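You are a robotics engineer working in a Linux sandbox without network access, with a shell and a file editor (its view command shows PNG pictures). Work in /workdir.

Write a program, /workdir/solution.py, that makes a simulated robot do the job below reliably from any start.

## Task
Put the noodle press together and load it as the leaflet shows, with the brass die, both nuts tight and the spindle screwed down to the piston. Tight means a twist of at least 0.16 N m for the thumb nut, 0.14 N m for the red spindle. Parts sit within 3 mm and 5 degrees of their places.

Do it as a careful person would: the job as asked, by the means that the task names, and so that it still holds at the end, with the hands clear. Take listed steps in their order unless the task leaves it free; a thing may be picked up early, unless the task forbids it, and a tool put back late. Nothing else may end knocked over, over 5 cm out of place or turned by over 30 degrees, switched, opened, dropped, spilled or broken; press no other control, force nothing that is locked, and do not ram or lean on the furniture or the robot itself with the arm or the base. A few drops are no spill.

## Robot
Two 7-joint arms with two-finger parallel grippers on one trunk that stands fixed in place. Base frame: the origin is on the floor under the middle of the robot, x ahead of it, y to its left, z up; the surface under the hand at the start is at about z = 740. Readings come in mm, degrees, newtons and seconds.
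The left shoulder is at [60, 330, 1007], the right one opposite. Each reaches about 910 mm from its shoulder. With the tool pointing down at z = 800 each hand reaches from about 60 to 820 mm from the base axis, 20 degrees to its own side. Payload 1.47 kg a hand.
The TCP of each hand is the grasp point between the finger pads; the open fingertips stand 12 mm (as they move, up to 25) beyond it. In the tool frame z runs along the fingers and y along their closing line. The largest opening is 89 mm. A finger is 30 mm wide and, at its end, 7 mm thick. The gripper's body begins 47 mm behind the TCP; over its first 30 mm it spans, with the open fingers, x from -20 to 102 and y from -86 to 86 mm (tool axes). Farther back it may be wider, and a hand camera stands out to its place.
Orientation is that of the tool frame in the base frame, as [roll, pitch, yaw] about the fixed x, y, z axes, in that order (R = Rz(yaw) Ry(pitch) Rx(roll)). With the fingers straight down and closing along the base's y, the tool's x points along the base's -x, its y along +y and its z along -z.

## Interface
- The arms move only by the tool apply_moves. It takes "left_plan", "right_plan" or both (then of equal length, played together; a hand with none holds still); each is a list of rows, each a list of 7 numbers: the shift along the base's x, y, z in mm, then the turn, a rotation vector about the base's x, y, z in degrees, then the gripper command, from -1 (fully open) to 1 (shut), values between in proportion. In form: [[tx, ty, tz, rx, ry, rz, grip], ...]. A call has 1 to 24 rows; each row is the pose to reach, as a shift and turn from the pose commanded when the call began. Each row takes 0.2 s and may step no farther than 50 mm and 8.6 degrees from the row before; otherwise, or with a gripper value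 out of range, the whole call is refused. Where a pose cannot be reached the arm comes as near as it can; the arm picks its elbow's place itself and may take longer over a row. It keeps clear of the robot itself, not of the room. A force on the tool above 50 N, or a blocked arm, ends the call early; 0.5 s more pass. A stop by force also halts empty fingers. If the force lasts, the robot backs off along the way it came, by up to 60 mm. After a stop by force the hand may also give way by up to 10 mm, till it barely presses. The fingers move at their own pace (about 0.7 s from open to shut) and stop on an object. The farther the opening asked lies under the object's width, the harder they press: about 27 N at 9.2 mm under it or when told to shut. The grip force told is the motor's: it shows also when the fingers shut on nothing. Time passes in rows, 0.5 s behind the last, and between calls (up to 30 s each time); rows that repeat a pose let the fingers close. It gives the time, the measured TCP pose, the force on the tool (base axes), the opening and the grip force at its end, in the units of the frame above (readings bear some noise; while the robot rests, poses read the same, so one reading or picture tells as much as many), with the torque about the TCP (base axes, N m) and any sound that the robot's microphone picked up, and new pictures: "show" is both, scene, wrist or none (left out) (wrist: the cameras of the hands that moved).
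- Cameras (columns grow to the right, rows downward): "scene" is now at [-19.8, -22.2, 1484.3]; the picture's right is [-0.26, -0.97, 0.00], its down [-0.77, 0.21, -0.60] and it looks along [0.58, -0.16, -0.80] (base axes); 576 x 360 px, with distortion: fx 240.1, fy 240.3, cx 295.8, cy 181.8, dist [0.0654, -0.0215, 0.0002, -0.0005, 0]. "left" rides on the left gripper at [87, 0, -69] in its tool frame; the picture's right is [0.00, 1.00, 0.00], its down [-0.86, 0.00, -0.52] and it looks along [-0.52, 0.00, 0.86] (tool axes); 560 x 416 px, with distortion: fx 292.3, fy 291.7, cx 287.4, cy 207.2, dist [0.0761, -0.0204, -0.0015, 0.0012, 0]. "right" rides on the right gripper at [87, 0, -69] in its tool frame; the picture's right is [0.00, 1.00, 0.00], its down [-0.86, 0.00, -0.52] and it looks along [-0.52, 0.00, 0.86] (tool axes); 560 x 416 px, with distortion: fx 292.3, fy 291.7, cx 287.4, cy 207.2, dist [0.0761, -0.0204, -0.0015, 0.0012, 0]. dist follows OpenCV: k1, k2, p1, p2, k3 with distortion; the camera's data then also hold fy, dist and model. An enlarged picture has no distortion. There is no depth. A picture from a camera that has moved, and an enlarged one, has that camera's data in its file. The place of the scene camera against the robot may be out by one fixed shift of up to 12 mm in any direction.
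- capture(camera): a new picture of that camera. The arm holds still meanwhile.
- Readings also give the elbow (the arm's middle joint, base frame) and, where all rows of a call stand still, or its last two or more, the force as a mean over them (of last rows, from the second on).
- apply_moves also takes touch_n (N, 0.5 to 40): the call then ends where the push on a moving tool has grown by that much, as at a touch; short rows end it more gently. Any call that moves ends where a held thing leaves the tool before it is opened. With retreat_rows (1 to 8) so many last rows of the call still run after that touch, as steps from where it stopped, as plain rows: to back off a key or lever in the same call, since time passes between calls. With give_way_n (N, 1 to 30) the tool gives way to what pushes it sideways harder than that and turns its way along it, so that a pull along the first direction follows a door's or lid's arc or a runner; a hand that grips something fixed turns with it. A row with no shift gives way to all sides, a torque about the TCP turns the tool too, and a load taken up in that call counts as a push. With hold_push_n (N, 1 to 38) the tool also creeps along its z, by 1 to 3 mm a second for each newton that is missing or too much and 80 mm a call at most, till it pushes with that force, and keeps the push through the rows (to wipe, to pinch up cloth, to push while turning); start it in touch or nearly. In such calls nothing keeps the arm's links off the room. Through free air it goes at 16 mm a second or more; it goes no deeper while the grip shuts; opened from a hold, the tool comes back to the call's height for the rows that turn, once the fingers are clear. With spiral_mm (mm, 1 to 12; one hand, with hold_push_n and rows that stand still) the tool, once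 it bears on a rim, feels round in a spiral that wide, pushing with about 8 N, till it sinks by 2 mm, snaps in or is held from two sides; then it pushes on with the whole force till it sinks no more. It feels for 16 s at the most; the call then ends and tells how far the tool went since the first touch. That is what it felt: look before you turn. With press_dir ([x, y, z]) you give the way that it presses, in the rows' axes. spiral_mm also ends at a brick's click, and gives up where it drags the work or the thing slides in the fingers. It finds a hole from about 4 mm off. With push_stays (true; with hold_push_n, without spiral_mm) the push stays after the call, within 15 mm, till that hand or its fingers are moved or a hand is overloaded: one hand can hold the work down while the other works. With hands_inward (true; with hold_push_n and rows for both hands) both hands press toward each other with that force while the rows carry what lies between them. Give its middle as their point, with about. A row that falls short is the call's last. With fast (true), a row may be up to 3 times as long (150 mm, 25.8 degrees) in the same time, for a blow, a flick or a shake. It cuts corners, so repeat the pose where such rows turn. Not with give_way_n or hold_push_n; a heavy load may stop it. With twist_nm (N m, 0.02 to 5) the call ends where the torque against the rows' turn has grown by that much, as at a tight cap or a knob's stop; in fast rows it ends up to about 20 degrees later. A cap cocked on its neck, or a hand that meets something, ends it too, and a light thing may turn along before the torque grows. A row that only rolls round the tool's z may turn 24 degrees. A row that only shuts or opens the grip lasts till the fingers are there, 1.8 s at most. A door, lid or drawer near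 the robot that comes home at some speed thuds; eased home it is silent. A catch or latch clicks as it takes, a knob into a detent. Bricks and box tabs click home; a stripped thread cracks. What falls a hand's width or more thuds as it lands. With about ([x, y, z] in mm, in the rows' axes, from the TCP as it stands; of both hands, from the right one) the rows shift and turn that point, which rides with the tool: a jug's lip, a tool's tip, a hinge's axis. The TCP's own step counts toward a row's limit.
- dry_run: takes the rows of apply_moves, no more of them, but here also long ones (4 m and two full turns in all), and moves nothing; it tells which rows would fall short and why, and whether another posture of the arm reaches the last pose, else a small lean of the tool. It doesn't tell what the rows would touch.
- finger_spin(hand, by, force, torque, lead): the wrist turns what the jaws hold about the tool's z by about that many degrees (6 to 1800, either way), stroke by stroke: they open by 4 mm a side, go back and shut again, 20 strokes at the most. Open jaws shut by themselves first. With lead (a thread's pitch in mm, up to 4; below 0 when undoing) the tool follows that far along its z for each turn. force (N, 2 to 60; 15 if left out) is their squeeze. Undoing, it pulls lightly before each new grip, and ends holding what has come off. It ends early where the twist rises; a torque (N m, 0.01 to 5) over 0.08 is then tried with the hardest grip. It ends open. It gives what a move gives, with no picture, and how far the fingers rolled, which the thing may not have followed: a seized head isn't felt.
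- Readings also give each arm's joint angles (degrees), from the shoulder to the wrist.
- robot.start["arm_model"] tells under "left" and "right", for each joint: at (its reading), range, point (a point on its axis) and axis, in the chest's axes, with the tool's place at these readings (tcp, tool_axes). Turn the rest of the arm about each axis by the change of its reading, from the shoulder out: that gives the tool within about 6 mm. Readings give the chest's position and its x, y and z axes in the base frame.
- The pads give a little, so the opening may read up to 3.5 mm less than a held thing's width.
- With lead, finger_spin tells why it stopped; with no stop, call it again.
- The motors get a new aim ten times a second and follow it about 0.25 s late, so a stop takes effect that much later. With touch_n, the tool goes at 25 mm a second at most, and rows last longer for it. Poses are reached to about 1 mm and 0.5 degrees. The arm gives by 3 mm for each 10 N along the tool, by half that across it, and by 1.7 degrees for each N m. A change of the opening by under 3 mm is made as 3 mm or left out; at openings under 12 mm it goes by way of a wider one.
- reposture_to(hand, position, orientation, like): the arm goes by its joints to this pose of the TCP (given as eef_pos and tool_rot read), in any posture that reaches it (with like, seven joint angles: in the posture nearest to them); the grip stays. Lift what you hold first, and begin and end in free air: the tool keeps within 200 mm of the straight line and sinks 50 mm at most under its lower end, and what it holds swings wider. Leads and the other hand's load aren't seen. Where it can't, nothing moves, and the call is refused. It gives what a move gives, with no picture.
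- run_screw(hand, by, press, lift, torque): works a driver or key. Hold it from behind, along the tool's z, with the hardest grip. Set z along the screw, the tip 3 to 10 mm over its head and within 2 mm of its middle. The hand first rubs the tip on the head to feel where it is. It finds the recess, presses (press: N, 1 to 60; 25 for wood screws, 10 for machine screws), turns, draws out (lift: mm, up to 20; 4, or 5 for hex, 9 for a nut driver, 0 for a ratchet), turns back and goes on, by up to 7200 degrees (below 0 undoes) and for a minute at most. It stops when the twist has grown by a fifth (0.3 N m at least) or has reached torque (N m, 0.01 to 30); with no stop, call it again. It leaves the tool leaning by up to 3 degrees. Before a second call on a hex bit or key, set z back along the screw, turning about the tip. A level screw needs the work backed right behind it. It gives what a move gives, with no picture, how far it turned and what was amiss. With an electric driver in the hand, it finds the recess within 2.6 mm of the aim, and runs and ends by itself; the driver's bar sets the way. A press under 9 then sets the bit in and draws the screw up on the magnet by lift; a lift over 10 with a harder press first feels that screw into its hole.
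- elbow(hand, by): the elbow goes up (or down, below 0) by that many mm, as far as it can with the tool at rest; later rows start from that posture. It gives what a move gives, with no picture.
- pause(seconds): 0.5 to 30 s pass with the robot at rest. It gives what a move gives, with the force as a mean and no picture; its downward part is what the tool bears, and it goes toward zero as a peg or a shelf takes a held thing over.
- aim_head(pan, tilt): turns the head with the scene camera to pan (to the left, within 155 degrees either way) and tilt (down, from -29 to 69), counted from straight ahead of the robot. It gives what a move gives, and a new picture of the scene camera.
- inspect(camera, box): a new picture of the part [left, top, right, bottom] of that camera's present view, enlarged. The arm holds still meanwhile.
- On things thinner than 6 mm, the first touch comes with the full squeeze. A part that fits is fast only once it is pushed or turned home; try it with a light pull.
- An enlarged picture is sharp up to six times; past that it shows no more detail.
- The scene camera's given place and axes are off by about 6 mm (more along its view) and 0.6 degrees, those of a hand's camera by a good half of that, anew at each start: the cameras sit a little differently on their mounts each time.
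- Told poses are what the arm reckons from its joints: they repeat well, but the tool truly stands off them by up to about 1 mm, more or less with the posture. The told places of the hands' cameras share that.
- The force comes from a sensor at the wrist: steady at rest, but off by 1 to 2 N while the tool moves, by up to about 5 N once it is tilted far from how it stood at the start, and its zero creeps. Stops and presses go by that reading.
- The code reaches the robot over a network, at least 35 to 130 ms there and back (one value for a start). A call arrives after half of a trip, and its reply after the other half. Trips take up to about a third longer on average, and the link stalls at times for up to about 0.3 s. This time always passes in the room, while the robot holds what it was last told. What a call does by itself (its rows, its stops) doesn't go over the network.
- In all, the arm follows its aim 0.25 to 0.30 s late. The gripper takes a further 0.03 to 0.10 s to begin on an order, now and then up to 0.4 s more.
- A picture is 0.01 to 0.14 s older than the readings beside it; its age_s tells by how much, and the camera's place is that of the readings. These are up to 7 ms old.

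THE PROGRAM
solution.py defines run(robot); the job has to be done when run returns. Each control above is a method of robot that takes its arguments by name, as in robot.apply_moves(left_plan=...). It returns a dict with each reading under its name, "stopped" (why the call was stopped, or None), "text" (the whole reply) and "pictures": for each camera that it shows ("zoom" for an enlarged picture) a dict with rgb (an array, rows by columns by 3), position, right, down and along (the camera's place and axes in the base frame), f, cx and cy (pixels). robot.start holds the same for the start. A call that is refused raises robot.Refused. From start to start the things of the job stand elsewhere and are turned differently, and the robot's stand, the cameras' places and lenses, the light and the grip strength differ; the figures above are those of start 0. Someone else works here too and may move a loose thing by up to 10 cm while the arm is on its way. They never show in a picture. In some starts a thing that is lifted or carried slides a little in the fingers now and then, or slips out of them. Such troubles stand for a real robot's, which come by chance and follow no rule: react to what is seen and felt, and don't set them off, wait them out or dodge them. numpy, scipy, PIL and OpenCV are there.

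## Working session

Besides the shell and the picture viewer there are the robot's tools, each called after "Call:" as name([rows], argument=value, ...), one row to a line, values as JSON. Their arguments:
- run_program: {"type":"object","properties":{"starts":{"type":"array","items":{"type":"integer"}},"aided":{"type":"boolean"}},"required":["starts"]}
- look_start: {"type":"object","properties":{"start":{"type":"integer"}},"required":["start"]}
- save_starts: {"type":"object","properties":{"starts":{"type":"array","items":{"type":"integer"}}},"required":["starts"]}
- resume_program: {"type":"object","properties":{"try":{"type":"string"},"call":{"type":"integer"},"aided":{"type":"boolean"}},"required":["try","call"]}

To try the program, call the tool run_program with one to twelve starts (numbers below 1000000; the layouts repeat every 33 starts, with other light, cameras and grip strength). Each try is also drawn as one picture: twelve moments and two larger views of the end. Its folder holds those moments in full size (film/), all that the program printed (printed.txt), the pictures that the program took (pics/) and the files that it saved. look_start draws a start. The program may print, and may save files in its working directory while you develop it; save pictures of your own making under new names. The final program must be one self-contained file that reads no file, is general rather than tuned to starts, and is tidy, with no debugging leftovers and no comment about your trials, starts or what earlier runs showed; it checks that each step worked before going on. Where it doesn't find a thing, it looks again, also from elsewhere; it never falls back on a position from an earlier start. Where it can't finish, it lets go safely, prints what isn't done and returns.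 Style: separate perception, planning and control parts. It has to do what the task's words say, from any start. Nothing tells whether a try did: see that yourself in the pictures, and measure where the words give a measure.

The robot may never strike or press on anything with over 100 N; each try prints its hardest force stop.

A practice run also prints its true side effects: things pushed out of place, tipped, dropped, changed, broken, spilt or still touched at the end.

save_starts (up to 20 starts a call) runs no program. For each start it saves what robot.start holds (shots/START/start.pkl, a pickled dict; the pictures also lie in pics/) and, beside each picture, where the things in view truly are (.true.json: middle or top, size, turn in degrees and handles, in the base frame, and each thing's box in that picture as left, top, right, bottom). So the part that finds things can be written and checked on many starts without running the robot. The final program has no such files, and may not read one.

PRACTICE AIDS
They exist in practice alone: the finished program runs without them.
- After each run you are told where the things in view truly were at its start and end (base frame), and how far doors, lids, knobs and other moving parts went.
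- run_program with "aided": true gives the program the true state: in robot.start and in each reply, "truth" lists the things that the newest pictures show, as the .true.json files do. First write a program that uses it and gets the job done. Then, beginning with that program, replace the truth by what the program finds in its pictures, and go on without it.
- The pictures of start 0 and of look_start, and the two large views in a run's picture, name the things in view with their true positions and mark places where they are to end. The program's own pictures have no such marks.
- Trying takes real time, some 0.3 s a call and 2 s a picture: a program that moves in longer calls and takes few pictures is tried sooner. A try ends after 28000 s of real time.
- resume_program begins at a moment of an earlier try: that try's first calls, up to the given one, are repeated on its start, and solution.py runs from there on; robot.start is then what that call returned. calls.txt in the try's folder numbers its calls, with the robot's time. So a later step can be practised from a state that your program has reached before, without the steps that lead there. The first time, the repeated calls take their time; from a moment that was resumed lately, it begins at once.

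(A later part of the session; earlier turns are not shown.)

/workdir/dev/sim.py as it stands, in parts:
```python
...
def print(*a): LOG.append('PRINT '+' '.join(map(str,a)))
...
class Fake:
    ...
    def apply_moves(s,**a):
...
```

```bash
cd /workdir && cat src/5_job.py
```

```text
# ======================================================================================
# The job
# ======================================================================================

PARKED = {"left": (430, 400, 1230, 0, 0, 0), "right": (430, -300, 1230, 0, 0, 0)}
MOST_SETBACKS = 15

# How a part is offered to the two posts, try by try.
NUDGES = [pose((x, y, 0), rotation(Z * yaw)) for x, y, yaw in (
    (0, 0, 0), (0, 1.1, 0.8), (0, -1.1, -0.8), (0, 1.1, -0.8), (0, -1.1, 0.8),
    (2, 0, 0), (-2, 0, 0), (0, 2.2, 0), (0, -2.2, 0))]

# A thread's pitch, and in N m the torque that is tight enough and the one aimed at.
Thread = collections.namedtuple("Thread", "pitch enough torque", defaults=(0.28,))

# A step of the leaflet: the part, what it sits on and where, how far above that it is set down, the heights above
# that at which it enters something, the last stretch over which it is a snug fit, and its thread.
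Step = collections.namedtuple("Step", "shape base place fall narrows snug thread", defaults=(0.0, None))
STEPS = [
    Step(DISH, STAND, (0, 0, 24.5), 0, (4,)),
    Step(CRADLE, STAND, (0, 0, 76), 0, (139, 112)),
    Step(DIE, CRADLE, (0, 0, 8), 0, (8,)),
    Step(BARREL, DIE, (0, 0, 12.7), 0, (7,)),
    Step(DOUGH, BARREL, (0, 0, 0), 32, (38,)),
    Step(PISTON, BARREL, (0, 0, 53), 0.9, (16,), snug=12),
    Step(BAR, STAND, (0, 0, 188), 0, (27,)),
    Step(NUT, STAND, (POST_X, 0, 202), 9, (4,), thread=Thread(1.5, 0.185)),
    Step(NUT, STAND, (-POST_X, 0, 202), 9, (4,), thread=Thread(1.5, 0.185)),
    Step(SPINDLE, BAR, (0, 0, -4), 17, (4,), thread=Thread(4.0, 0.185)),
]


class Job:
    def __init__(self, robot):
        self.rig = Rig(robot)
        self.hands = self.rig.hands
        self.scene = None
        self.press = []  # the stand and the parts that are known to sit in it
        self.pending = None  # the part that has been set in but isn't checked yet
        self.last_seen = None  # where a part that has gone missing was last known to be
        self.doubted = []  # things that a look from above didn't confirm
        self.tries = collections.Counter()  # the grips tried in the present step, by hand and family
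        self.failed_puts = 0  # with the present grip
        self.homes = []  # where the stand belongs, while it is drawn aside
        self.press_in_doubt = False  # whether the press may stand elsewhere than it is thought to

    @property
    def stand(self):
        return self.press[0]

    @property
    def assembly(self):
        """The stand and all that moves with it."""
        return self.press + ([self.pending] if self.pending else [])

    @property
    def steps_left(self):
        return STEPS[max(len(self.press) - 1, 0):]

    # --- getting about ---

    def go(self, hand, tool, opening=None):
        if opening is not None:
            hand.asked = opening
        change = 0.0 if hand.load is not None else hand.asked - hand.opening  # the fingers move on the way
        openings = hand.opening + np.linspace(change, 0, 1 + math.ceil((abs(change) - 2) / 40))
        other = self.hands[other_side(hand.side)]
        hand.travel(plan_route(self.scene, hand.side, hand.tool, tool, openings, hand.load, other.balls))

    def park(self, *hands):
        for hand in hands:
            parked = tool_of(hand.side, PARKED[hand.side])
            if hand.misses(parked, 20, 10):
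                self.go(hand, parked)

    def take_turn(self, side):
        """The hand of a side, with the other one out of its way."""
        self.park(self.hands[other_side(side)])
        return self.hands[side]

    def back_off(self, hand):
        """Opens a hand whose work has broken off, and draws it back by feel, as far as there is room."""
        hand.release()
        hand.straight(plan_escape(self.scene, hand.side, hand.tool, hand.opening), 5, touch_n=8.0)

    def unfold(self):
        """Brings both arms from any start into their easy posture, clear of the head's view."""
        for hand in sorted(self.hands.values(), key=lambda hand: hand.side == "left"):
            here = stance_of(hand.side, hand.tool)
            wound = hand.joints[6] * (-1 if hand.side == "left" else 1)
            here[5] += 360 * round((wound - here[5]) / 360)
            above = np.array([here[0], max(here[1], PARKED["right"][1]), max(here[2], 1130), *here[3:]])
            hand.travel([here, above, np.array(PARKED[hand.side], float)])

    # --- getting to know the room ---

    def survey(self):
        """Finds the stand, calibrates the cameras on it, and finds what else is on the table."""
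        self.persist(self.unfold)
        self.find_stand()
        for side in sorted(SIDES, key=lambda side: -length(self.stand.centre - SHOULDERS[side])):
            if not any(self.persist(self.calibrate_hand, side) for _ in range(3)):
                print(f"the {side} camera sees the stand poorly")
        self.persist(self.park, *self.hands.values())
        self.rig.aim_head()
        close = self.rig.head_close()
        self.calibrate_head(close)
        close.camera = close.camera @ self.rig.head_error
        table, leaflets = find_room(self.rig.head_picture())
        self.scene = Scene(table, leaflets + self.press)
        self.scene.things += find_missing(close, self.scene)
        show(close, self.scene.things, "head")

    def find_stand(self):
        for aim in ((0, 52), (20, 45), (-20, 45), (0, 62)):
            self.rig.aim_head(*aim)
            wide = self.rig.head_picture()
            self.scene = Scene(*find_room(wide))
            self.press = search(wide, STAND, WORK_AREA, self.scene, slack=6)[:1]
            if self.press:
                self.stand.frame[2, 3] = TABLE_Z
                self.scene.things.append(self.stand)
                return
        raise Trouble("the stand is nowhere to be seen", final=True)

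    def calibrate_head(self, view):
        """Finds how the head's camera truly sits from where it sees the stand."""
        seen = Scan(view, STAND, *around(self.stand.centre, 50)).candidates(0, 1)[0]
        rough = inverse(view.camera) @ shifted(view.camera, self.stand.frame[:3, 3] - seen.frame[:3, 3])
        results = []
        for ahead in (-12, 0, 12):
            first = rough @ pose(ahead * unit(carry(inverse(view.camera), self.stand.centre)))
            error, stand = calibrate([View(view.rgb, view.camera @ first, view.f, *view.centre)], [self.stand.frame],
                                     (0.5, 0.5, 0.1), (6, 6, 7, 0.4, 0.4, 0.4))
            results.append((stand.score, first @ error))
        self.rig.head_error = max(results, key=lambda result: result[0])[1]
        trace("head", self.rig.head_error[:3, 3], rotation_vector(self.rig.head_error[:3, :3]), [round(r[0], 2) for r in results])

    def calibrate_hand(self, side):
        """Finds how a hand's camera truly sits and where the stand is; tells whether the views of it agree."""
        hand = self.take_turn(side)
        hand.camera_error = np.eye(4)
        tools = varied(*viewpoints(self.scene, hand.side, self.stand.centre - 25 * Z, (290, 370, 470, 590)), 4)
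        views, hiders = [], []
        for tool in sorted(tools, key=lambda tool: stance_of(hand.side, tool)[5]):
            self.go(hand, tool, FULL_OPENING)
            views.append(hand.picture(self.stand.skin, 25))
            hiders.append(hand.fingers)
        guesses = [Scan(view, STAND, *around(self.stand.centre, 130)).candidates(0, 1)[0].frame for view in views]
        hand.camera_error, stand = calibrate(views, guesses, (8, 8, 2), (3.5, 3.5, 6, 0.35, 0.35, 0.35), hiders)
        trace("calibrated", hand.side, hand.camera_error[:3, 3], rotation_vector(hand.camera_error[:3, :3]), stand.score, stand.frame[:3, 3], bearing(stand.frame[:3, 0]))
        self.stand.frame = stand.frame
        return stand.score > 0.42

    def loose(self, shape):
        return [thing for thing in self.scene.of(shape) if thing not in self.press]

    def is_doubted(self, thing):
        return any(other.shape is thing.shape and length(other.centre - thing.centre) < 15 for other in self.doubted)

    def forget(self, thing):
        """Counts a thing as missing, so that it is looked for anew."""
        self.scene.things.remove(thing)
        self.last_seen = thing.centre

    def look_from_elsewhere(self, target, distances, used=()):
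        """Has an empty hand's camera look at a point, from another direction than the eyes used; gives that hand."""
        options = []
        for side in (side for side in SIDES if self.hands[side].load is None):
            for tool, cost in zip(*viewpoints(self.scene, side, target, distances)):
                apart = min((angle_between(carry(tool, CAMERA_AT[:3, 3]) - target, eye - target) for eye in used),
                            default=0)
                options.append((cost - min(apart, 50) / 10, side, tool))
        for _, side, tool in sorted(options, key=lambda option: option[0])[:5]:
            with contextlib.suppress(Trouble):
                self.go(self.take_turn(side), tool, FULL_OPENING)
                return self.hands[side]
        return None

    def lookouts(self):
        """Goes from one view of the table to the next: near the last trace, from the head, then all over.

        Each gives a picture, the rectangle to search in it, the camera's way to enlarge, and the fingers in view.
        """
        near = self.stand.centre if self.last_seen is None else self.last_seen
        places = [carry(self.stand.frame, (x, y, 0))[:2] for x, y in ((0, 130), (0, -130), (170, 0), (-170, 0))]
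        places += list(itertools.product((380, 600, 800), range(-480, 600, 260)))
        places.sort(key=lambda place: length(place - near[:2]))
        for place in ([] if self.last_seen is None else [near[:2]]) + [None] + places:
            if place is None:
                self.park(*self.hands.values())
                yield self.rig.head_close(), WORK_AREA, self.rig.head_picture, None
            elif self.scene.on_table(np.array([[*place, TABLE_Z]])):
                hand = self.look_from_elsewhere(np.append(place, TABLE_Z), (330, 420, 520))
                if hand:
                    yield hand.picture(), around(place, 220), hand.picture, hand.fingers

    def find(self, shape, needed=1):
        """Makes sure that enough loose things of a shape are known, and looks for one that has just gone missing."""
        enough = len(self.loose(shape)) >= needed
        if enough and self.last_seen is None:
            return
        for count, (view, area, enlarge, fingers) in enumerate(self.lookouts()):
            show(view, [], "search")
            seen = spot(view, shape, area, self.scene, enlarge, fingers)
            found = seen is not None and (seen.is_plain or self.stands_a_closer_look(seen, view.eye))
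            if found or count > 0 and enough:
                self.last_seen = None
                if found:
                    self.take_note(seen)
                return
        raise Trouble(f"the {shape.name} is nowhere to be seen", final=True)

    def take_note(self, thing):
        """Adds a thing that has turned up to the scene, and measures its neighbours anew, which it may have nudged."""
        neighbours = [other for shape in dict.fromkeys(ON_TABLE) for other in self.loose(shape)
                      if other.distance(thing.skin).min() < 15]
        self.scene.things.append(thing)
        for other in neighbours:
            hand = self.look_from_elsewhere(other.centre, (220, 290, 380))
            if hand:
                self.look_for(hand, other)

    def stands_a_closer_look(self, seen, eye):
        """Whether a thing that was faintly seen from an eye also shows from near by and from another side."""
        if seen.trust < Sighting.FAINT or self.is_doubted(seen):
            return False
        hand = self.look_from_elsewhere(seen.centre, (220, 290, 380), [eye])
        if hand and self.look_for(hand, seen):
            return True
        self.doubted.append(seen)
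        return False

    # --- taking ---

    def look_for(self, hand, thing):
        """Measures a loose thing from above and tells whether it is there; a faint likeness counts only in place."""
        scene, view = self.scene.without(thing), hand.picture(thing.skin, 20)
        if not thing.lies_on_table:
            seen = best_fit([view], thing.shape, [thing.frame], (3, 3, 3, 5, 5, 4), hider(scene.things, hand.fingers))
            trace("look up there", thing.shape.name, seen.centre - thing.centre, seen.score)
            show(view, [seen], "look")
            if seen.score > Sighting.LIKELY:
                thing.frame = nearest_twin(thing.shape, seen.frame, thing.frame)
                return True
        seen = search_about(view, thing, scene, hand.fingers)
        trace("look", thing.shape.name, seen and (seen.centre - thing.centre, round(seen.trust, 2), round(seen.rank, 2), round(seen.colour, 2), round(lean(seen.frame), 1)))
        show(view, [seen] if seen else [], "look")
        if seen and seen.trust < (Sighting.FAINT + 0.06 if length(seen.centre - thing.centre) < 6 else Sighting.LIKELY):
            seen = None
        if seen is None or seen.trust < Sighting.SURE:
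            wide = hand.picture()
            show(wide, [], "search")
            other = spot(wide, thing.shape, around(thing.centre, 130), scene, hand.picture, hand.fingers)
            if other and other.trust > Sighting.LIKELY and (seen is None or length(other.centre - seen.centre) > 6):
                seen = most_trusted(seen, other)
        if seen:
            thing.frame = nearest_twin(thing.shape, seen.frame, thing.frame)
        return seen is not None

    def reach_for(self, thing, way):
        """Brings the hand of a plan over a thing, and sees that this still lies as planned; gives the hand."""
        hand, grip = self.take_turn(way.side), way.grip
        planned = thing.frame = way.frames[0]
        self.tries[way.side, grip.family] += 1
        self.go(hand, backed(thing.frame @ grip.frame, HOVER), roomy_opening(grip.width))
        found_again = self.is_doubted(thing)
        if not self.look_for(hand, thing) and not found_again:
            self.forget(thing)
            self.doubted.append(thing)
            raise Trouble(f"the {thing.shape.name} isn't where it was seen")
        if thing.shape is SPINDLE:
            thing.frame = rolled_like(thing.frame, planned)
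        change = inverse(planned) @ thing.frame
        planned_gap, gap = (self.scene.without(thing).approach_gap(hand.side, frame @ grip.frame, hand.opening)
                            for frame in (planned, thing.frame))
        trace("approach gaps", planned_gap, gap)
        if length(change[:3, 3]) > 12 or length(rotation_vector(change[:3, :3])) > 15 or gap < min(planned_gap - 2, 0):
            raise Trouble(f"the {thing.shape.name} lies differently than seen before")
        self.doubted = [other for other in self.doubted if not found_again or other.shape is not thing.shape]
< truncated lines 283-438 >
...s[1])
                        break
        self.put_stand_back()

    def make_way(self, thing):
        """Draws the bare stand aside, if it keeps both hands from a thing."""
        blocked, free = (cost_to_take(scene, thing, **CARE[-1])
                         for scene in (self.scene, self.scene.without(self.stand)))
        plan = np.isinf(blocked) and np.isfinite(free) and plan_drag_aside(self.scene, self.stand, thing)
        if plan:
            self.homes = self.homes or [Thing(STAND, self.stand.frame)]
            self.drag_stand(plan)

    def put_stand_back(self):
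        """Brings the stand back near its place, by a short way, since it turns as it is pushed."""
        for home in self.homes * 3:
            way = (home.centre - self.stand.centre) * (1, 1, 0)
            plan = plan_drag(self.scene, self.stand, way - 30 * unit(way))
            if length(way) > 44 and np.isfinite(plan.cost):
                self.drag_stand(plan)
        self.homes = []

    def drag_stand(self, plan):
        """Draws the stand along, allowing for the fingertips' way to the rim of its recess, and measures it anew."""
        hand, tool = self.take_turn(plan.take.side), self.stand.frame @ plan.take.grip.frame
        self.go(hand, backed(tool, HOVER), roomy_opening(0))
        hand.drag(tool, plan.shift + 6 * unit(plan.shift), 14.0)
        self.stand.frame = shifted(self.stand.frame, plan.shift)
        trace("stand expected", self.stand.frame[:3, 3], bearing(self.stand.frame[:3, 0]))
        self.calibrate_hand(hand.side)

    # --- putting ---

    def seat_of(self, step, above=0.0):
        bases = ([thing.frame for thing in self.press if thing.shape is step.base]
                 or [self.seat_of(earlier) for earlier in STEPS if earlier.shape is step.base])
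        return pose(carry(bases[0], step.place) + Z * above, self.stand.frame[:3, :3])

    @staticmethod
    def rise_for(step):
        return max(step.narrows) + 15.0

    @staticmethod
    def wishes_for(step):
        return {"upright": 3.0 if step.shape is NUT else 1.0, "threaded": step.thread is not None}

    def fit_press(self, hand, view, start):
        """The stand as a hand's picture shows it with all that sits in it, sought near a frame."""
        known, parts = self.stand.frame, self.assembly
        move_together(parts, shifted(start, Z * (TABLE_Z - start[2, 3])))
        seen = fit_thing([view], self.stand, (2, 2, 0.7, 0, 0, 0.5),
                         hider(parts + ([hand.held] if hand.load else []), hand.fingers), riders=parts[1:])
        move_together(parts, known)
        trace("press", seen.frame[:3, 3] - known[:3, 3], wrap(bearing(seen.frame[:3, 0]) - bearing(known[:3, 0])), round(seen.score, 2))
        return seen

    def measure_press(self, hand):
        """Sees exactly where the press stands, as the hand's camera has it from here."""
        view = hand.picture(np.vstack([thing.skin for thing in self.assembly]), 10)
        seen = self.fit_press(hand, view, self.stand.frame)
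        if seen.score < 0.3:
            self.press_in_doubt = True
            raise Trouble("the press isn't seen where it stood")
        move_together(self.assembly, seen.frame)
        show(view, self.assembly, "press", hider(self.assembly, hand.fingers))

    def find_press(self):
        """Looks for the press anew from afar, if need be from several sides."""
        known, eyes = self.stand.frame, []
        for _ in range(4):
            hand = self.look_from_elsewhere(self.stand.centre - 40 * Z, (380, 460, 560), eyes)
            if not hand:
                raise Trouble("there is no free place to look from")
            view = hand.picture(self.stand.skin, 60)
            guesses = [fit_thing([view], guess, (5, 5, 0, 0, 0, 2), reach=14.0)
                       for guess in Scan(view, STAND, *around(self.stand.centre, 130)).candidates(0, 2)]
            seen = max((self.fit_press(hand, view, nearest_twin(STAND, guess.frame, known))
                        for guess in [self.stand, *guesses]), key=lambda thing: thing.score)
            show(view, [seen], "afar")
            if seen.score > 0.36:
                move_together(self.assembly, seen.frame)
                self.press_in_doubt = False
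                return
            eyes.append(view.eye)
        raise Trouble("the press is nowhere to be seen", final=True)

    def put(self, hand, step):
        """Sets the load into its place in the press, or onto its thread, and lets go."""
        rise = self.rise_for(step)
        for extra in (0, 4, 8) if step.shape is DOUGH else (0,):
            cost, goal = self.present_holds(hand, self.seat_of(step, step.fall + extra), rise,
                                            **self.wishes_for(step)).best(hand.side, 0)
            if np.isfinite(cost):
                step = step._replace(fall=step.fall + extra, narrows=[narrow - extra for narrow in step.narrows])
                break
        else:
            self.failed_puts = 2
            raise Trouble(f"the {step.shape.name} can't be put as it sits in the fingers")
        yaw = pose(axes=self.stand.frame[:3, :3].T @ goal[:3, :3])

        def aim(above, nudge=NUDGES[0]):
            return self.seat_of(step, step.fall + above) @ nudge @ yaw @ inverse(hand.load.frame)
        self.failed_puts += 1
        self.take_aim(hand, aim(rise))
        hand.straight(aim(rise - 3))
        hand.straight(aim(rise - 7))
        hand.tare()
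        try:
            if step.shape in (CRADLE, BAR):
                self.find_posts(hand, functools.partial(aim, rise - 10))
            self.insert(hand, step)
        except Trouble:
            if hand.is_holding() and not hand.draw_out(aim(rise)[2, 3]):
                hand.set_opening(roomy_opening(hand.opening))
            raise
        self.pending = Thing(step.shape, hand.held.frame if step.thread else self.seat_of(step))
        self.scene.things.append(self.pending)
        hand.let_go()

    def take_aim(self, hand, tool):
        """Measures load and press from a tool pose, or from beside it if a broad load would hide the press's top."""
        if hand.load.shape in (CRADLE, BAR, SPINDLE):
            skin = np.vstack([thing.skin for thing in self.press])
            tool = plan_lookout(self.scene, hand.side, tool, hand.opening, hand.load,
                                skin[skin[:, 2] > TABLE_Z + POST_TOP - 29])
        self.go(hand, tool)
        if self.measure_load(hand) > 8:
            raise Trouble(f"the {hand.load.shape.name} has slid in the fingers")
        self.measure_press(hand)

    def find_posts(self, hand, aim):
        """Gets the load a little way onto both posts; aim gives the tool's pose just above them for a nudge."""
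        for nudge in NUDGES:
            hand.straight(aim(nudge))
            if hand.dip(10.0):
                return
            hand.draw_out(aim(nudge)[2, 3] + 5)
            self.measure_load(hand, self.press)
        raise Trouble(f"the {hand.load.shape.name} doesn't find both posts")

    def insert(self, hand, step):
        """Lowers the load into the press by feel, and sees that it is down and hasn't just crept up in the fingers."""
        near_enough = 1.4 if step.snug else min(4.5, 0.55 * min(step.narrows))

        def height():
            return hand.held.frame[2, 3] - self.seat_of(step, step.fall)[2, 3]
        for attempt in range(1 if step.shape is DOUGH else 3):
            if attempt == 1 and not step.snug:
                hand.spiral_in()
                self.measure_load(hand, self.press)
            hand.lower(hand.tool[2, 3] - height(), step.narrows, step.snug)
            if not step.snug or height() > near_enough:  # a snug part that is down is too hidden to be measured
                self.measure_load(hand, self.press)
            trace("inserted", height())
            if lean(hand.held.frame) > (15 if step.shape is DOUGH else 5):
                raise Trouble(f"the {step.shape.name} has caught on one side")
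            if height() <= near_enough:
                break
        else:
            raise Trouble(f"the {step.shape.name} doesn't go in; it stays {height():.0f} mm too high")
        if step.thread:
            centre = hand.held.centre
            hand.start_thread(centre, free_turn(self.scene, hand.side, hand.tool, centre, hand.opening), step.thread)

    def tighten(self, thing, step):
        """Screws a part that sits on its thread down until it is tight."""
        travel = thing.frame[2, 3] - self.seat_of(step)[2, 3]
        plan = plan_strokes(Holds(self.scene, step.shape, rolled_like(self.seat_of(step), thing.frame),
                                  Z * max(travel, 1), [thing], spacing=step.shape.period or 15))
        trace("strokes", plan.side, plan.grip.family, plan.angle, round(plan.cost, 1), "travel", travel)
        hand, thing.frame = self.take_turn(plan.side), shifted(plan.frame, Z * travel)
        self.go(hand, backed(thing.frame @ plan.grip.frame, HOVER), roomy_opening(plan.grip.width))
        self.measure_press(hand)
        view = hand.picture(thing.skin, 15)
        seen = best_fit([view], step.shape, [thing.frame], (1.5, 1.5, 3, 0, 0, 10 if step.shape.period else 0),
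                        hider(self.press, hand.fingers))
        trace("on thread", seen.centre - thing.centre, seen.score)
        show(view, [seen], "thread")
        if seen.score < 0.45:
            self.give_up_pending(None)
        thing.frame = nearest_twin(step.shape, seen.frame, thing.frame)
        hand.close_on(step.shape, thing.frame @ plan.grip.frame, plan.grip.width)
        try:
            torque = hand.screw(thing, self.seat_of(step)[2, 3], plan.angle, step.thread)
        finally:
            hand.let_go()
        print(f"the {step.shape.name} is tight at {torque:.2f} N m")
        thing.frame = rolled_like(self.seat_of(step), thing.frame)

    def confirm(self, thing, step):
        """Checks by sight that a part sits in its place; in doubt, it looks from elsewhere too."""
        hand, eyes = min(self.hands.values(), key=lambda hand: length(hand.tool[:3, 3] - thing.centre)), []
        spread = (2, 2, 2.5, 2, 2, 10 if thing.shape is SPINDLE else 1)
        most_shift, most_lean = (4.5, 8.0) if thing.shape is DOUGH else (3.0, 3.5)  # the dough has play in the barrel
        least_score = {CRADLE: 0.42, BAR: 0.42, SPINDLE: 0.5}.get(thing.shape, 0.6)  # round seats look like their parts
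        for _ in range(3):
            self.measure_press(hand)
            view, hidden_by = hand.picture(thing.skin, 15), hider(self.press, hand.fingers)
            seen = best_fit([view], thing.shape, [thing.frame], spread, hidden_by)
            miss = seen.centre - thing.centre
            trace("placed", thing.shape.name, self.stand.frame[:3, :3].T @ miss, lean(seen.frame), seen.score)
            show(view, [seen], "placed", hidden_by)
            in_line = seen.score > least_score and np.abs(miss[:2]).max() < most_shift and lean(seen.frame) < most_lean
            if in_line and abs(miss[2]) < most_shift:
                thing.frame = shifted(thing.frame, miss * (0.5, 0.5, 0))
                return
            eyes.append(view.eye)
            hand = len(eyes) < 3 and self.look_from_elsewhere(thing.centre, (190, 260, 340), eyes)
            if not hand:
                break
        if step.thread and in_line and miss[2] > 0:
            thing.frame = shifted(thing.frame, Z * miss[2])
            raise Trouble(f"the {thing.shape.name} isn't screwed down yet")
        self.give_up_pending(seen if seen.score > least_score else None)

    def give_up_pending(self, seen):
        """Counts the part that was set in as loose again: where it is seen, or else as missing."""
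        thing, self.pending = self.pending, None
        if seen:
            thing.frame = seen.frame
        else:
            self.forget(thing)
        raise Trouble(f"the {thing.shape.name} doesn't sit in its place")

    # --- the course of the job ---

    def install(self, step):
        if self.press_in_doubt:
            self.find_press()
        if self.pending is None:
            self.put(self.fetch(step), step)
        if step.thread:
            self.tighten(self.pending, step)
        self.confirm(self.pending, step)
        self.press.append(self.pending)
        self.pending = None

    def note_loss(self, held):
        """Counts a part that has left the fingers as set in, if it was over its place, or else as missing."""
        trace("lost", held.shape.name, "at", held.centre)
        step = self.steps_left[0]
        seat = self.seat_of(step, step.fall if step.thread else 0)
        if held.shape is step.shape and length((held.frame - seat)[:2, 3]) < 10:
            self.pending = Thing(step.shape, seat)
            self.scene.things.append(self.pending)
        else:
            self.last_seen = held.centre

    def recover(self):
        """After a setback: finds out what the hands still hold and how, and draws empty ones out of tight places."""
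        for hand in self.hands.values():
            if hand.load is None:
                if self.scene and self.scene.hand_gap(hand.side, hand.tool[None], hand.opening) < 8:
                    self.back_off(hand)
            elif not hand.is_holding():
                self.note_loss(hand.held)
                self.back_off(hand)
            else:
                try:
                    self.measure_load(hand)
                except Trouble:
                    self.shed(hand)

    def persist(self, action, *arguments):
        """Does something, again after each setback, and gives its result."""
        for setbacks in itertools.count():
            dump(self, len(self.press) - 1)
            try:
                if setbacks:
                    self.recover()
                result = action(*arguments)
                self.tries.clear()
                return result
            except Trouble as trouble:
                print(f"setback: {trouble}")
                if trouble.final or setbacks >= MOST_SETBACKS:
                    raise

    def complete(self):
        for action, step in itertools.product((self.bring_forward, self.install), self.steps_left):
            self.persist(action, step)

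    def withdraw(self, hand):
        """Lays down what a hand may hold, and takes it clear of the work."""
        if hand.load is not None:
            self.lay_down(hand)
        if self.scene:
            self.park(hand)


def run(robot):
    job = Job(robot)
    try:
        job.survey()
        job.complete()
        print("the press is put together and loaded")
    except Exception as trouble:
        print(f"stopped: {trouble}")
        trace(traceback.format_exc())
        print("not done: " + ", ".join(step.shape.name for step in job.steps_left))
    for hand in sorted(job.hands.values(), key=lambda hand: hand.load is not None):
        with contextlib.suppress(Trouble):
            job.persist(job.withdraw, hand)
```

```bash
cd /workdir && ls runs/052_start127 runs/052_start124 runs/052_start124/film && sed -n 150,175p runs/052_start127/calls.txt | cut -c1-400; cat dev/mk.py; cat dev/x1.py; cat dev/x9.py
```

```text
runs/052_start124:
calls.txt
film
film.png
pics
printed.txt
solution.py

runs/052_start124/film:
00_0s.png
01_36s.png
02_83s.png
03_156s.png
04_225s.png
05_314s.png
06_389s.png
07_542s.png
08_754s.png
09_937s.png
10_1098s.png
11_1277s.png

runs/052_start127:
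calls.txt
film
film.png
pics
printed.txt
solution.py
150 287.4 s inspect
151 288.2 s inspect
152 294.2 s apply_moves
153 295.4 s reposture_to
154 299.3 s apply_moves
155 299.4 s inspect
156 300.7 s apply_moves
157 303.9 s apply_moves
158 304.7 s apply_moves
159 305.7 s apply_moves
160 308.3 s apply_moves
161 308.9 s apply_moves
162 310.6 s apply_moves
163 311.6 s apply_moves
164 312.6 s apply_moves
165 314.3 s apply_moves
166 314.4 s inspect
167 319.8 s apply_moves
168 319.9 s inspect
169 320.4 s inspect
170 321.6 s apply_moves
171 322.4 s apply_moves
172 323.5 s apply_moves
173 327.8 s apply_moves
174 327.9 s inspect
175 329.7 s apply_moves
import sys,glob,base64
s=''.join(open(f).read() for f in sorted(glob.glob('/workdir/src/[0-9]_*.py')))+open('/workdir/dev/hooks.py').read()
if len(sys.argv)>2: s+='\nSTATE=pickle.loads(base64.b64decode(%r))\n'%base64.b64encode(open(sys.argv[2],'rb').read()).decode()
s+=open(sys.argv[1]).read()
compile(s,'solution.py','exec'); open('/workdir/solution.py','w').write(s)
_run=run
def run(robot):
    t0=time.time()
    try: _run(robot)
    except Exception: print(traceback.format_exc()[-700:])
    print('real %.0f cpu %.0f'%(time.time()-t0,time.process_time()))
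# dev only: lay the dough on its side first, then do the job as far as the piston
def run(robot):
    t0=time.time(); job=Job(robot); del STEPS[6:]
    try:
        job.survey()
        def tip():
            job.find(DOUGH); t=job.loose(DOUGH)[0]
            if lean(t.frame)>45: return
            picks=Holds(job.scene,DOUGH,t.frame,Z*LIFT,[t]); r=np.random.default_rng(int(t.centre[0]))
            spots=free_spots(job.scene,DOUGH,90,[t],4,t.centre)
            spots=[DOUGH.resting(90,r.uniform(0,360),carry(s,DOUGH.middle)[:2]) for s in spots[1:]]
            way=min((w for s in spots for w in best_carries([picks,Holds(job.scene,DOUGH,s,Z*LIFT,[t])])),key=lambda w:w.cost)
            job.lay_down(job.pick(t,way,picks.shift),way.frames[1]); job.forget(job.loose(DOUGH)[0]); job.find(DOUGH)
        job.persist(tip); print('tipped')
        job.complete(); print('done')
    except Exception: print(traceback.format_exc()[-700:])
    for hand in job.hands.values(): job.persist(job.withdraw,hand)
    print('real %.0f'%(time.time()-t0))
```

```bash
cd /workdir && cat runs/053_start127/solution.py | tail -30; cat runs/053_start127/printed.txt | tail; cat runs/052_start127/printed.txt; grep -h "closed press dough\|closed dough" runs/*/log.txt | cut -c1-90 | tail -60
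```

```text
import numpy as np
def run(robot):
    s=robot.start
    print({k:s[k] for k in s if 'grip' in k or 'ft_' in k or 'eef' in k or 'rot' in k})
    for _ in range(5):
        s=robot.pause(seconds=0.5); print([s[k] for k in s if 'grip' in k])
    raise SystemExit
{'left_eef_pos': [717.4, 161.2, 804.9], 'left_tool_rot': [-179.9, -5.3, -15.0], 'left_ft_force': [0.4, 0.2, 0.1], 'left_mean force': [0.57, 0.07, 0.14], 'left_torque': [-0.04, 0.04, -0.01], 'left_grip_width': 33.6, 'left_gripper_force': 1.1, 'left_joint angles': [14.9, 47.4, -0.7, 75.8, 0.5, 51.5, -0.9], 'left_elbow': [303.1, 265.9, 1166.0], 'right_eef_pos': [430.2, -300.4, 1229.8], 'right_tool_rot': [-179.8, -0.2, 4.7], 'right_ft_force': [-0.2, 0.1, -0.2], 'right_grip_width': 62.4, 'right_gripper_force': 0.1}
[33.6, 1.8, 62.4, 0.0]
[33.6, 1.9, 62.4, 0.0]
[33.6, 1.6, 62.4, 0.1]
[33.6, 1.9, 62.4, 0.0]
[33.6, 1.4, 62.4, 0.1]
setback: the fingers met something on their way to the brass die
setback: the brass die lies differently than seen before
the thumb nut is tight at 0.29 N m
the thumb nut is tight at 0.28 N m
setback: the spindle lies differently than seen before
the spindle is tight at 0.28 N m
the press is put together and loaded
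[147 279s] closed dough 35.10 2.4 push [-0.  -0.1 -0.1]
[177 334s] closed dough 35.70 1.8 push [ 0.6 -0.1  0.9]
[168 312s] closed dough 35.60 2.0 push [0.6 0.3 0.4]
[144 283s] closed dough 35.50 1.9 push [-0.61  0.4   1.  ]
[153 297s] closed dough 35.10 1.7 push [ 0.1 -0.   0.9]
[146 267s] closed dough 35.30 1.3 push [ 0.1 -0.   0.6]
[165 301s] closed dough 35.60 1.7 push [-0.6  0.3  2.2]
[164 303s] closed dough 35.70 2.4 push [0.2 0.  1. ]
[165 314s] closed dough 35.20 2.1 push [0.5 0.2 1. ]
[154 289s] closed dough 35.60 1.8 push [-0.1  0.4  0.4]
[285 582s] closed dough 35.70 2.2 push [ 0.1 -0.3  1.2]
[151 286s] closed dough 36.40 3.2 push [-0.3  0.1  0.5]
[161 297s] closed dough 36.10 1.9 push [ 0.2 -0.1  0.9]
[157 287s] closed dough 35.60 2.1 push [ 0.  -0.1  0.4]
[143 273s] closed dough 35.60 2.8 push [0.4 0.8 2.7]
[144 261s] closed dough 36.00 1.4 push [0.5 0.  0.5]
[179 329s] closed dough 35.70 1.7 push [ 0.6 -0.5  0.9]
[189 351s] closed dough 36.00 2.1 push [0.1 0.  0.5]
[159 281s] closed dough 35.50 2.4 push [0.3 0.3 0.8]
[147 274s] closed dough 35.30 2.3 push [ 0.1 -0.3  0.5]
[151 271s] closed dough 36.00 2.0 push [ 0.1 -0.1  1. ]
[182 326s] closed dough 35.50 2.3 push [ 0.2 -0.4  0.8]
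[264 534s] closed dough 35.70 2.0 push [0.6 0.  0.9]
[161 304s] closed dough 35.70 1.5 push [ 0.3 -0.4  0.6]
[178 325s] closed dough 35.60 2.5 push [0.3 0.  0.8]
[155 296s] closed dough 35.30 1.7 push [-0.2 -0.1  0.9]
[163 304s] closed dough 35.10 2.1 push [0.2 0.1 0.9]
[148 278s] closed dough 36.00 2.1 push [ 0.4 -0.1  0.9]
[152 293s] closed dough 34.80 2.4 push [ 0.5 -0.1  0.6]
[153 272s] closed dough 35.60 2.2 push [ 0.3 -0.4  1. ]
[164 300s] closed dough 37.20 0.1 push [ 0.3  0.1 -0.2]
[146 283s] closed dough 35.20 2.0 push [ 0.1 -0.3  0.6]
[259 511s] closed dough 35.50 2.1 push [-0.3 -0.4  0.5]
[47 116s] closed dough 34.30 3.1 push [-0.51 -0.5   2.6 ]
[47 114s] closed dough 34.50 2.9 push [-0.1  0.2  0.5]
[175 320s] closed dough 34.50 3.1 push [ 0.2 -0.3  0.4]
[198 360s] closed dough 33.90 3.7 push [ 0.6 -0.2  1.4]
[225 404s] closed dough 33.90 3.9 push [ 0.2 -0.2  1. ]
[43 103s] closed dough 34.40 3.3 push [-0.1  0.4  1. ]
[181 325s] closed dough 34.40 2.6 push [0.1 0.  0.8]
[205 368s] closed dough 34.40 3.3 push [ 0.4 -0.3  1.1]
[47 114s] closed dough 34.40 3.2 push [ 0.1 -0.1  0.5]
[196 356s] closed dough 34.00 3.4 push [ 0.31 -0.39  1.1 ]
[218 392s] closed dough 32.00 21.2 push [-0.  -0.   2.8]
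[45 108s] closed dough 34.40 3.3 push [ 0.4 -0.2  0.6]
[170 305s] closed dough 34.40 2.9 push [ 0.51 -0.2   0.6 ]
[194 347s] closed dough 34.40 3.4 push [ 0.1 -0.   0.4]
[141 272s] closed dough 34.10 3.2 push [ 0.4 -0.3  1.3]
[145 271s] closed dough 34.50 3.4 push [ 0.6 -0.3  1. ]
[221 398s] closed dough 34.00 2.5 push [-0.  0.  1.]
[157 283s] closed dough 34.30 2.4 push [ 0.3 -0.1  1.2]
[147 275s] closed dough 34.00 2.6 push [ 0.19 -0.3   0.4 ]
[197 365s] closed dough 34.00 3.3 push [0.4 0.  1.1]
[159 292s] closed dough 33.70 4.0 push [ 0.1 -0.1  0.5]
[155 294s] closed dough 33.90 3.0 push [ 0.5 -0.8  2.1]
[187 363s] closed dough 34.40 3.9 push [ 0.6 -0.2  1.3]
[199 381s] closed dough 34.10 3.3 push [0.4 0.5 1.5]
[167 304s] closed dough 34.10 2.7 push [0.6 0.4 1.5]
[195 362s] closed dough 34.10 2.6 push [0.7 0.3 1.3]
[424 919s] closed dough 34.00 3.2 push [0.39 0.4  0.71]
```

```bash
cd /workdir && cat > solution.py <<'EOF'
import numpy as np
def g(w): return 1-2*w/89.0
def run(robot):
    s=robot.start
    def pr(tag,s): print(tag, s.get('t'), s.get('left_grip_width'), s.get('left_gripper_force'), s.get('left_ft_force'))
    pr('start',s)
    print([ {k:v for k,v in t.items()} for t in s.get('truth',[]) if 'dough' in str(t)] if isinstance(s.get('truth'),list) else str(s.get('truth'))[:600])
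    s=robot.apply_moves(left_plan=[[0,0,0,0,0,0,g(32.9)]]*2); pr('close',s); print(s['text'][:900])
    for _ in range(3):
        s=robot.inspect(camera='left',box=[180,200,380,350]); pr(' insp',s)
    s=robot.capture(camera='left'); pr(' capt',s)
    s=robot.dry_run(left_plan=[[0,0,0,0,0,0,g(32.9)]]); pr(' dry',s)
    s=robot.apply_moves(left_plan=[[0,0,0,0,0,0,g(53.4)]]*2); pr('open',s)
    s=robot.apply_moves(left_plan=[[0,0,z,0,0,0,g(53.4)] for z in (20,40,60,80,80)]); pr('up',s)
    for w in (32.9,53.4,32.9,53.4,32.9,53.4,34.9,53.4,34.9,53.4,42,38.9,35.8,32.7,31.7,30,28,53.4):
        t=s['t']; s=robot.apply_moves(left_plan=[[0,0,0,0,0,0,g(w)]]*2); a=s['left_grip_width']; d=s['t']-t
        s=robot.pause(seconds=0.5); print('free',w,round(d,2),a,s['left_grip_width'])
EOF
grep -n "FULL_OPENING *[=,]" src/*.py | head; grep -n "def roomy_opening" -A4 src/*.py; grep -n "def model_dough" -A22 src/1_geometry.py
```

```text
src/1_geometry.py:442:FULL_OPENING = 89.0
src/4_control.py:75:        self.asked, self.load, self.free = FULL_OPENING, None, None
src/4_control.py:115:        plan = [[*map(float, row[:6]), float(np.clip(1 - 2 * row[6] / FULL_OPENING, -1, 1))] for row in rows]
src/3_planning.py:184:def roomy_opening(width):
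src/3_planning.py-185-    return min(width + 14.0, FULL_OPENING)
src/3_planning.py-186-
src/3_planning.py-187-
src/3_planning.py-188-@functools.lru_cache(None)
339:def model_dough(squash=1.0):
340-    """The dough; a grip narrows it along y."""
341-    profile = [(0, 0), (17.5, 0), (19.4, 2.5), (19.4, 50.5), (17.5, 53), (0, 53)]
342-    solid = lathed(profile)
343-    edges = [loop(circle(radius) * (1, squash), z, weight)
344-             for radius, z, weight in ((19.3, 2.0, 1.5), (18.8, 51.8, 1.0))]
345-    spots = [patch(circle(10, count=6), z) for z in (0, 53)] + [patch(circle(19.5, count=8), z) for z in (18, 38)]
346-    return Shape("dough", [lambda p: solid(p / (1, squash, 1))], edges, [(0, 19.7, 3, 50, 1.0)], spots, "cream",
347-                 tilts=(0, 90), squash=squash)
348-
349-
350-def model_piston():
351-    profile = [(0, 0), (19.5, 0), (20.8, 1.5), (20.8, 15.3), (19.5, 17), (9, 17), (9, 34), (0, 34)]
352-    edges = [ring(20.05, 16.2), ring(20.5, 1.2, 0.7), ring(8.8, 33.2)]
353-    spots = [patch(circle(15, count=8), z) for z in (0, 17)] + [patch(circle(4, count=3), 34)]
354-    return Shape("piston", [lathed(profile)], edges, [(0, 20.8, 1, 16, 1.0), (0, 9, 17, 33, 0.4)], spots, "black",
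355-                 tilts=(0, 90, 180))
356-
357-
358-def model_bar():
359-    outline = rounded_box(96, 14, 4)
360-    holes = [circle(7.3)] + [circle(4.8, (x, 0)) for x in (-POST_X, POST_X)]
361-    edges = [loop(outline, 13.7, 0.7), loop(outline, 0, 0.2), ring(11.9, 16.3), ring(8.1, 17, 0.6),
```

Call:
resume_program(try="052_start127", call=159, aided=true)

```text
start 127: the program ran to its end; ended at 354 s after 44 calls; force stops 0; side effects: press dough broken; picture: runs/054_start127/film.png
truly, at the start (base frame, mm): noodle press stand middle [496.0, 160.0, 847.0], turned 102.0 degrees; noodle dish middle [401.0, 433.0, 759.0], turned -27.0 degrees; wooden cradle middle [556.0, 451.0, 748.0], turned 94.0 degrees; brass die middle [633.0, 280.0, 750.0], turned -20.0 degrees; steel barrel middle [493.0, -278.0, 775.0], turned -34.0 degrees; rice dough middle [720.0, 160.0, 766.0], turned -174.0 degrees; piston middle [393.0, 94.0, 757.0], turned -116.0 degrees; cross bar middle [564.0, -141.0, 749.0], turned 87.0 degrees; thumb nut middle [687.0, 37.0, 748.0], turned -149.0 degrees; thumb nut middle [433.0, -54.0, 748.0], turned 51.0 degrees; red spindle middle [826.0, -70.0, 756.0], turned 75.0 degrees; dough board middle [477.0, -157.0, 742.0], turned -81.0 degrees; spindle rest middle [653.0, -115.0, 755.0], turned -81.0 degrees
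truly, at the end (base frame, mm): noodle press stand middle [496.0, 160.0, 847.0], turned 102.0 degrees; noodle dish middle [496.0, 161.0, 783.0], turned -68.0 degrees; wooden cradle middle [496.0, 160.0, 824.0], turned -78.0 degrees; brass die middle [497.0, 161.0, 834.0], turned -52.0 degrees; steel barrel middle [497.0, 161.0, 872.0], turned 97.0 degrees; rice dough middle [720.0, 161.0, 766.0], turned -174.0 degrees; piston middle [393.0, 94.0, 757.0], turned -116.0 degrees; cross bar middle [564.0, -141.0, 749.0], turned 87.0 degrees; thumb nut middle [687.0, 37.0, 748.0], turned -149.0 degrees; thumb nut middle [433.0, -54.0, 748.0], turned 51.0 degrees; red spindle middle [826.0, -70.0, 756.0], turned 75.0 degrees; noodle press leaflet middle [791.0, 459.0, 873.0], turned -78.0 degrees; spindle rest middle [653.0, -115.0, 755.0], turned -81.0 degrees; dough board middle [477.0, -157.0, 742.0], turned -81.0 degrees
start 305.7 53.2 0.1 [0.4, -0.1, 0.1]
[{'name': 'rice dough', 'centre': [720.0, 160.0, 766.0], 'size': [39.0, 39.0, 53.0], 'yaw': -174.0, 'tilt': 0, 'foot_top_z': [740.0, 793.0]}, {'name': 'dough board', 'centre': [477.0, -157.0, 742.0], 'size': [76.0, 76.0, 5.0], 'yaw': -81.0, 'tilt': 0, 'foot_top_z': [740.0, 745.0]}]
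close 308.3 33.6 1.1 [0.6, 0.0, 0.3]
t: 308.3
left_eef_pos: [717.4, 161.2, 805.0]
left_tool_rot: [-179.9, -5.3, -15.0]
left_ft_force: [0.6, 0.0, 0.3]
left_mean force: [0.44, 0.0, 0.67]
left_torque: [-0.01, 0.05, 0.0]
left_grip_width: 33.6
left_gripper_force: 1.1
left_joint angles: [14.9, 47.5, -0.7, 75.7, 0.5, 51.5, -0.9]
left_elbow: [303.1, 265.9, 1166.0]
right_eef_pos: [430.2, -300.4, 1229.8]
right_tool_rot: [-179.8, -0.2, 4.7]
right_ft_force: [-0.3, 0.1, 0.1]
right_mean force: [-0.21, 0.07, -0.15]
right_torque: [-0.03, -0.05, -0.01]
right_grip_width: 62.4
right_gripper_force: 0.0
right_joint angles: [5.4, -12.4, -0.8, 85.8, 0.1, 106.4, 0.0]
right_elbow: [49.0, -332.0, 1303.9]
left joints allow a turn about the tool's z of: [190.0, -200.0]
chest position: [0.0, -0.1, 1007.0]
chest axes: [[1.0, 0.0, 0.0], [0.0, 1.0, 0.0], [0.0, 0.0, 1.0]]
head pan, tilt: [0.0, 52.0]
stopped in row 2 (left hand): the held thing left the too
 insp None None None None
 insp None None None None
 insp None None None None
 capt None None None None
 dry None None None None
open 310.8 53.6 0.0 [0.5, 0.3, 0.3]
up 312.4 53.6 0.2 [0.4, 0.1, 0.0]
free 32.9 1.2 32.4 32.4
free 53.4 1.4 53.6 53.6
free 32.9 1.2 32.4 32.4
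free 53.4 1.2 53.6 53.6
free 32.9 1.2 32.4 32.4
free 53.4 1.6 53.6 53.6
free 34.9 1.2 34.4 34.4
free 53.4 1.2 53.6 53.6
free 34.9 1.2 34.4 34.4
free 53.4 1.4 53.6 53.6
free 42 1.2 42.4 42.4
free 38.9 1.1 38.4 38.4
free 35.8 1.0 35.6 35.6
free 32.7 1.0 32.4 32.4
free 31.7 1.0 32.4 32.4
free 30 1.0 29.6 29.6
free 28 1.0 29.6 29.6
free 53.4 1.4 53.6 53.6
```

```bash
cd /workdir && cat > solution.py <<'EOF'
import numpy as np
def g(w): return 1-2*w/89.0
def run(robot):
    s=robot.start
    def pr(tag,s): print(tag, s.get('t'), s.get('left_grip_width'), s.get('left_gripper_force'), s.get('left_ft_force'), s['stopped'])
    pr('start',s)
    s=robot.apply_moves(left_plan=[[0,0,0.6,0,0,0,g(32.9)]]); pr('close',s)
    for _ in range(8):
        s=robot.pause(seconds=0.5); pr('  p',s)
    raise SystemExit
EOF
```

```text
(no output)
```

Call:
resume_program(try="052_start127", call=159)

```text
start 127: the program ran to its end; ended at 316 s after 9 calls; force stops 0; side effects: press dough broken; press dough is still touched; picture: runs/055_start127/film.png
truly, at the start (base frame, mm): noodle press stand middle [496.0, 160.0, 847.0], turned 102.0 degrees; noodle dish middle [401.0, 433.0, 759.0], turned -27.0 degrees; wooden cradle middle [556.0, 451.0, 748.0], turned 94.0 degrees; brass die middle [633.0, 280.0, 750.0], turned -20.0 degrees; steel barrel middle [493.0, -278.0, 775.0], turned -34.0 degrees; rice dough middle [720.0, 160.0, 766.0], turned -174.0 degrees; piston middle [393.0, 94.0, 757.0], turned -116.0 degrees; cross bar middle [564.0, -141.0, 749.0], turned 87.0 degrees; thumb nut middle [687.0, 37.0, 748.0], turned -149.0 degrees; thumb nut middle [433.0, -54.0, 748.0], turned 51.0 degrees; red spindle middle [826.0, -70.0, 756.0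], turned 75.0 degrees; dough board middle [477.0, -157.0, 742.0], turned -81.0 degrees; spindle rest middle [653.0, -115.0, 755.0], turned -81.0 degrees
truly, at the end (base frame, mm): noodle press stand middle [496.0, 160.0, 847.0], turned 102.0 degrees; noodle dish middle [496.0, 161.0, 783.0], turned -68.0 degrees; wooden cradle middle [496.0, 160.0, 824.0], turned -78.0 degrees; brass die middle [497.0, 161.0, 834.0], turned -52.0 degrees; steel barrel middle [497.0, 161.0, 872.0], turned 97.0 degrees; rice dough middle [720.0, 161.0, 766.0], turned -174.0 degrees; piston middle [393.0, 94.0, 757.0], turned -116.0 degrees; cross bar middle [564.0, -141.0, 749.0], turned 87.0 degrees; thumb nut middle [687.0, 37.0, 748.0], turned -149.0 degrees; thumb nut middle [433.0, -54.0, 748.0], turned 51.0 degrees; red spindle middle [826.0, -70.0, 756.0], turned 75.0 degrees; spindle rest middle [653.0, -115.0, 755.0], turned -81.0 degrees; noodle press leaflet middle [791.0, 459.0, 873.0], turned -78.0 degrees; dough board middle [477.0, -157.0, 742.0], turned -81.0 degrees
start 305.7 53.2 0.1 [0.4, -0.1, 0.1] None
close 306.9 34.4 3.2 [0.4, -0.1, 0.1] None
  p 308.0 34.0 1.3 [0.3, 0.4, -0.3] None
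  p 309.1 33.6 1.5 [0.4, 0.2, 0.8] None
  p 310.2 33.6 1.6 [0.6, 0.3, 0.8] None
  p 311.3 33.6 1.8 [0.5, 0.1, 0.6] None
  p 312.4 33.6 1.7 [0.4, 0.2, 0.6] None
  p 313.6 33.6 1.8 [0.2, 0.0, 0.9] None
  p 314.7 33.6 1.5 [0.3, 0.3, 0.8] None
  p 315.8 33.6 1.7 [0.5, 0.0, 0.6] None
```

```bash
cd /workdir && grep "closed dough" runs/*/log.txt | awk '{print $1,$5,$6}' | sed 's/runs\///; s/\/log.txt//' | column -c 200; f=$(grep -l "closed dough 37.20" runs/*/log.txt); echo $f; grep -v " J " $f | grep -B6 -A22 "closed dough 37.20" | cut -c1-200
```

```text
runs/042_start64/log.txt
[155 282s]       err [-0.67  0.52 -0.35]
[155 282s] == step 4
[155 282s] plans dough [('Carry', (4.1), 'right', (0, -5, 0))]
[159 291s] look dough (([-2.05, -1.2 ,  0.8 ]), 0.74, 1.87, 0.39, 0.0)
[159 291s]       err [-0.4  -0.47  0.02]
[164 300s] STOP apply_moves stopped in row 2 (right hand): the held thing left the tool; the commanded pose is now the measured one
[164 300s] closed dough 37.20 0.1 push [ 0.3  0.1 -0.2]
[166 301s]       err [-0.25  0.28  0.08]
[166 301s] load [0.88 0.16 3.23] [-0.15 -0.04  0.  ] 0.74 depth 9.00
[169 309s]       err [0.05 0.4  0.5 ]
[169 309s] load [-0.01 -0.14  0.08] [-0.11  0.34  0.  ] 0.78 depth 9.00
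[170 309s] press [-0.07 -0.7   1.1 ] -0.49 0.54
[174 318s] lower left -3.85
[175 318s]       err [0.66 0.4  0.14]
[175 318s] load [ 0.74  0.18 -0.11] [0.17 1.04 0.05] 0.65 depth 9.00
[175 318s] inserted -3.68
[178 321s] press [ 0.93  0.04 -0.21] 0.01 0.57
[179 321s] placed dough [-1.97  0.14 -2.82] 0.56 0.82
[179 321s]       err [-0.6 -1.  -3.2]
[179 321s] == step 5
[179 321s] plans piston [('Carry', (3.0), 'left', (0, 0, 0))]
[183 333s] look piston (([ 0.09, -0.2 , -0.22]), 0.78, 2.17, 0.54, 0.0)
[183 333s]       err [ 0.58  0.15 -0.48]
[188 340s] closed piston 17.60 28.0 push [ 0.3  0.1 -0.1]
[190 342s]       err [ 0.05  0.49 -0.78]
[190 342s] load [-0.24 -0.45  0.29] [ 0.21  0.26 -0.  ] 0.85 depth 13.00
[193 351s]       err [-0.11  1.18 -1.41]
[193 351s] load [-0.14  0.25  0.34] [ 0.07  0.07 -0.  ] 0.84 depth 13.00
[194 351s] press [-0.82  0.48 -0.46] 0.51 0.49bash: column: command not found
```

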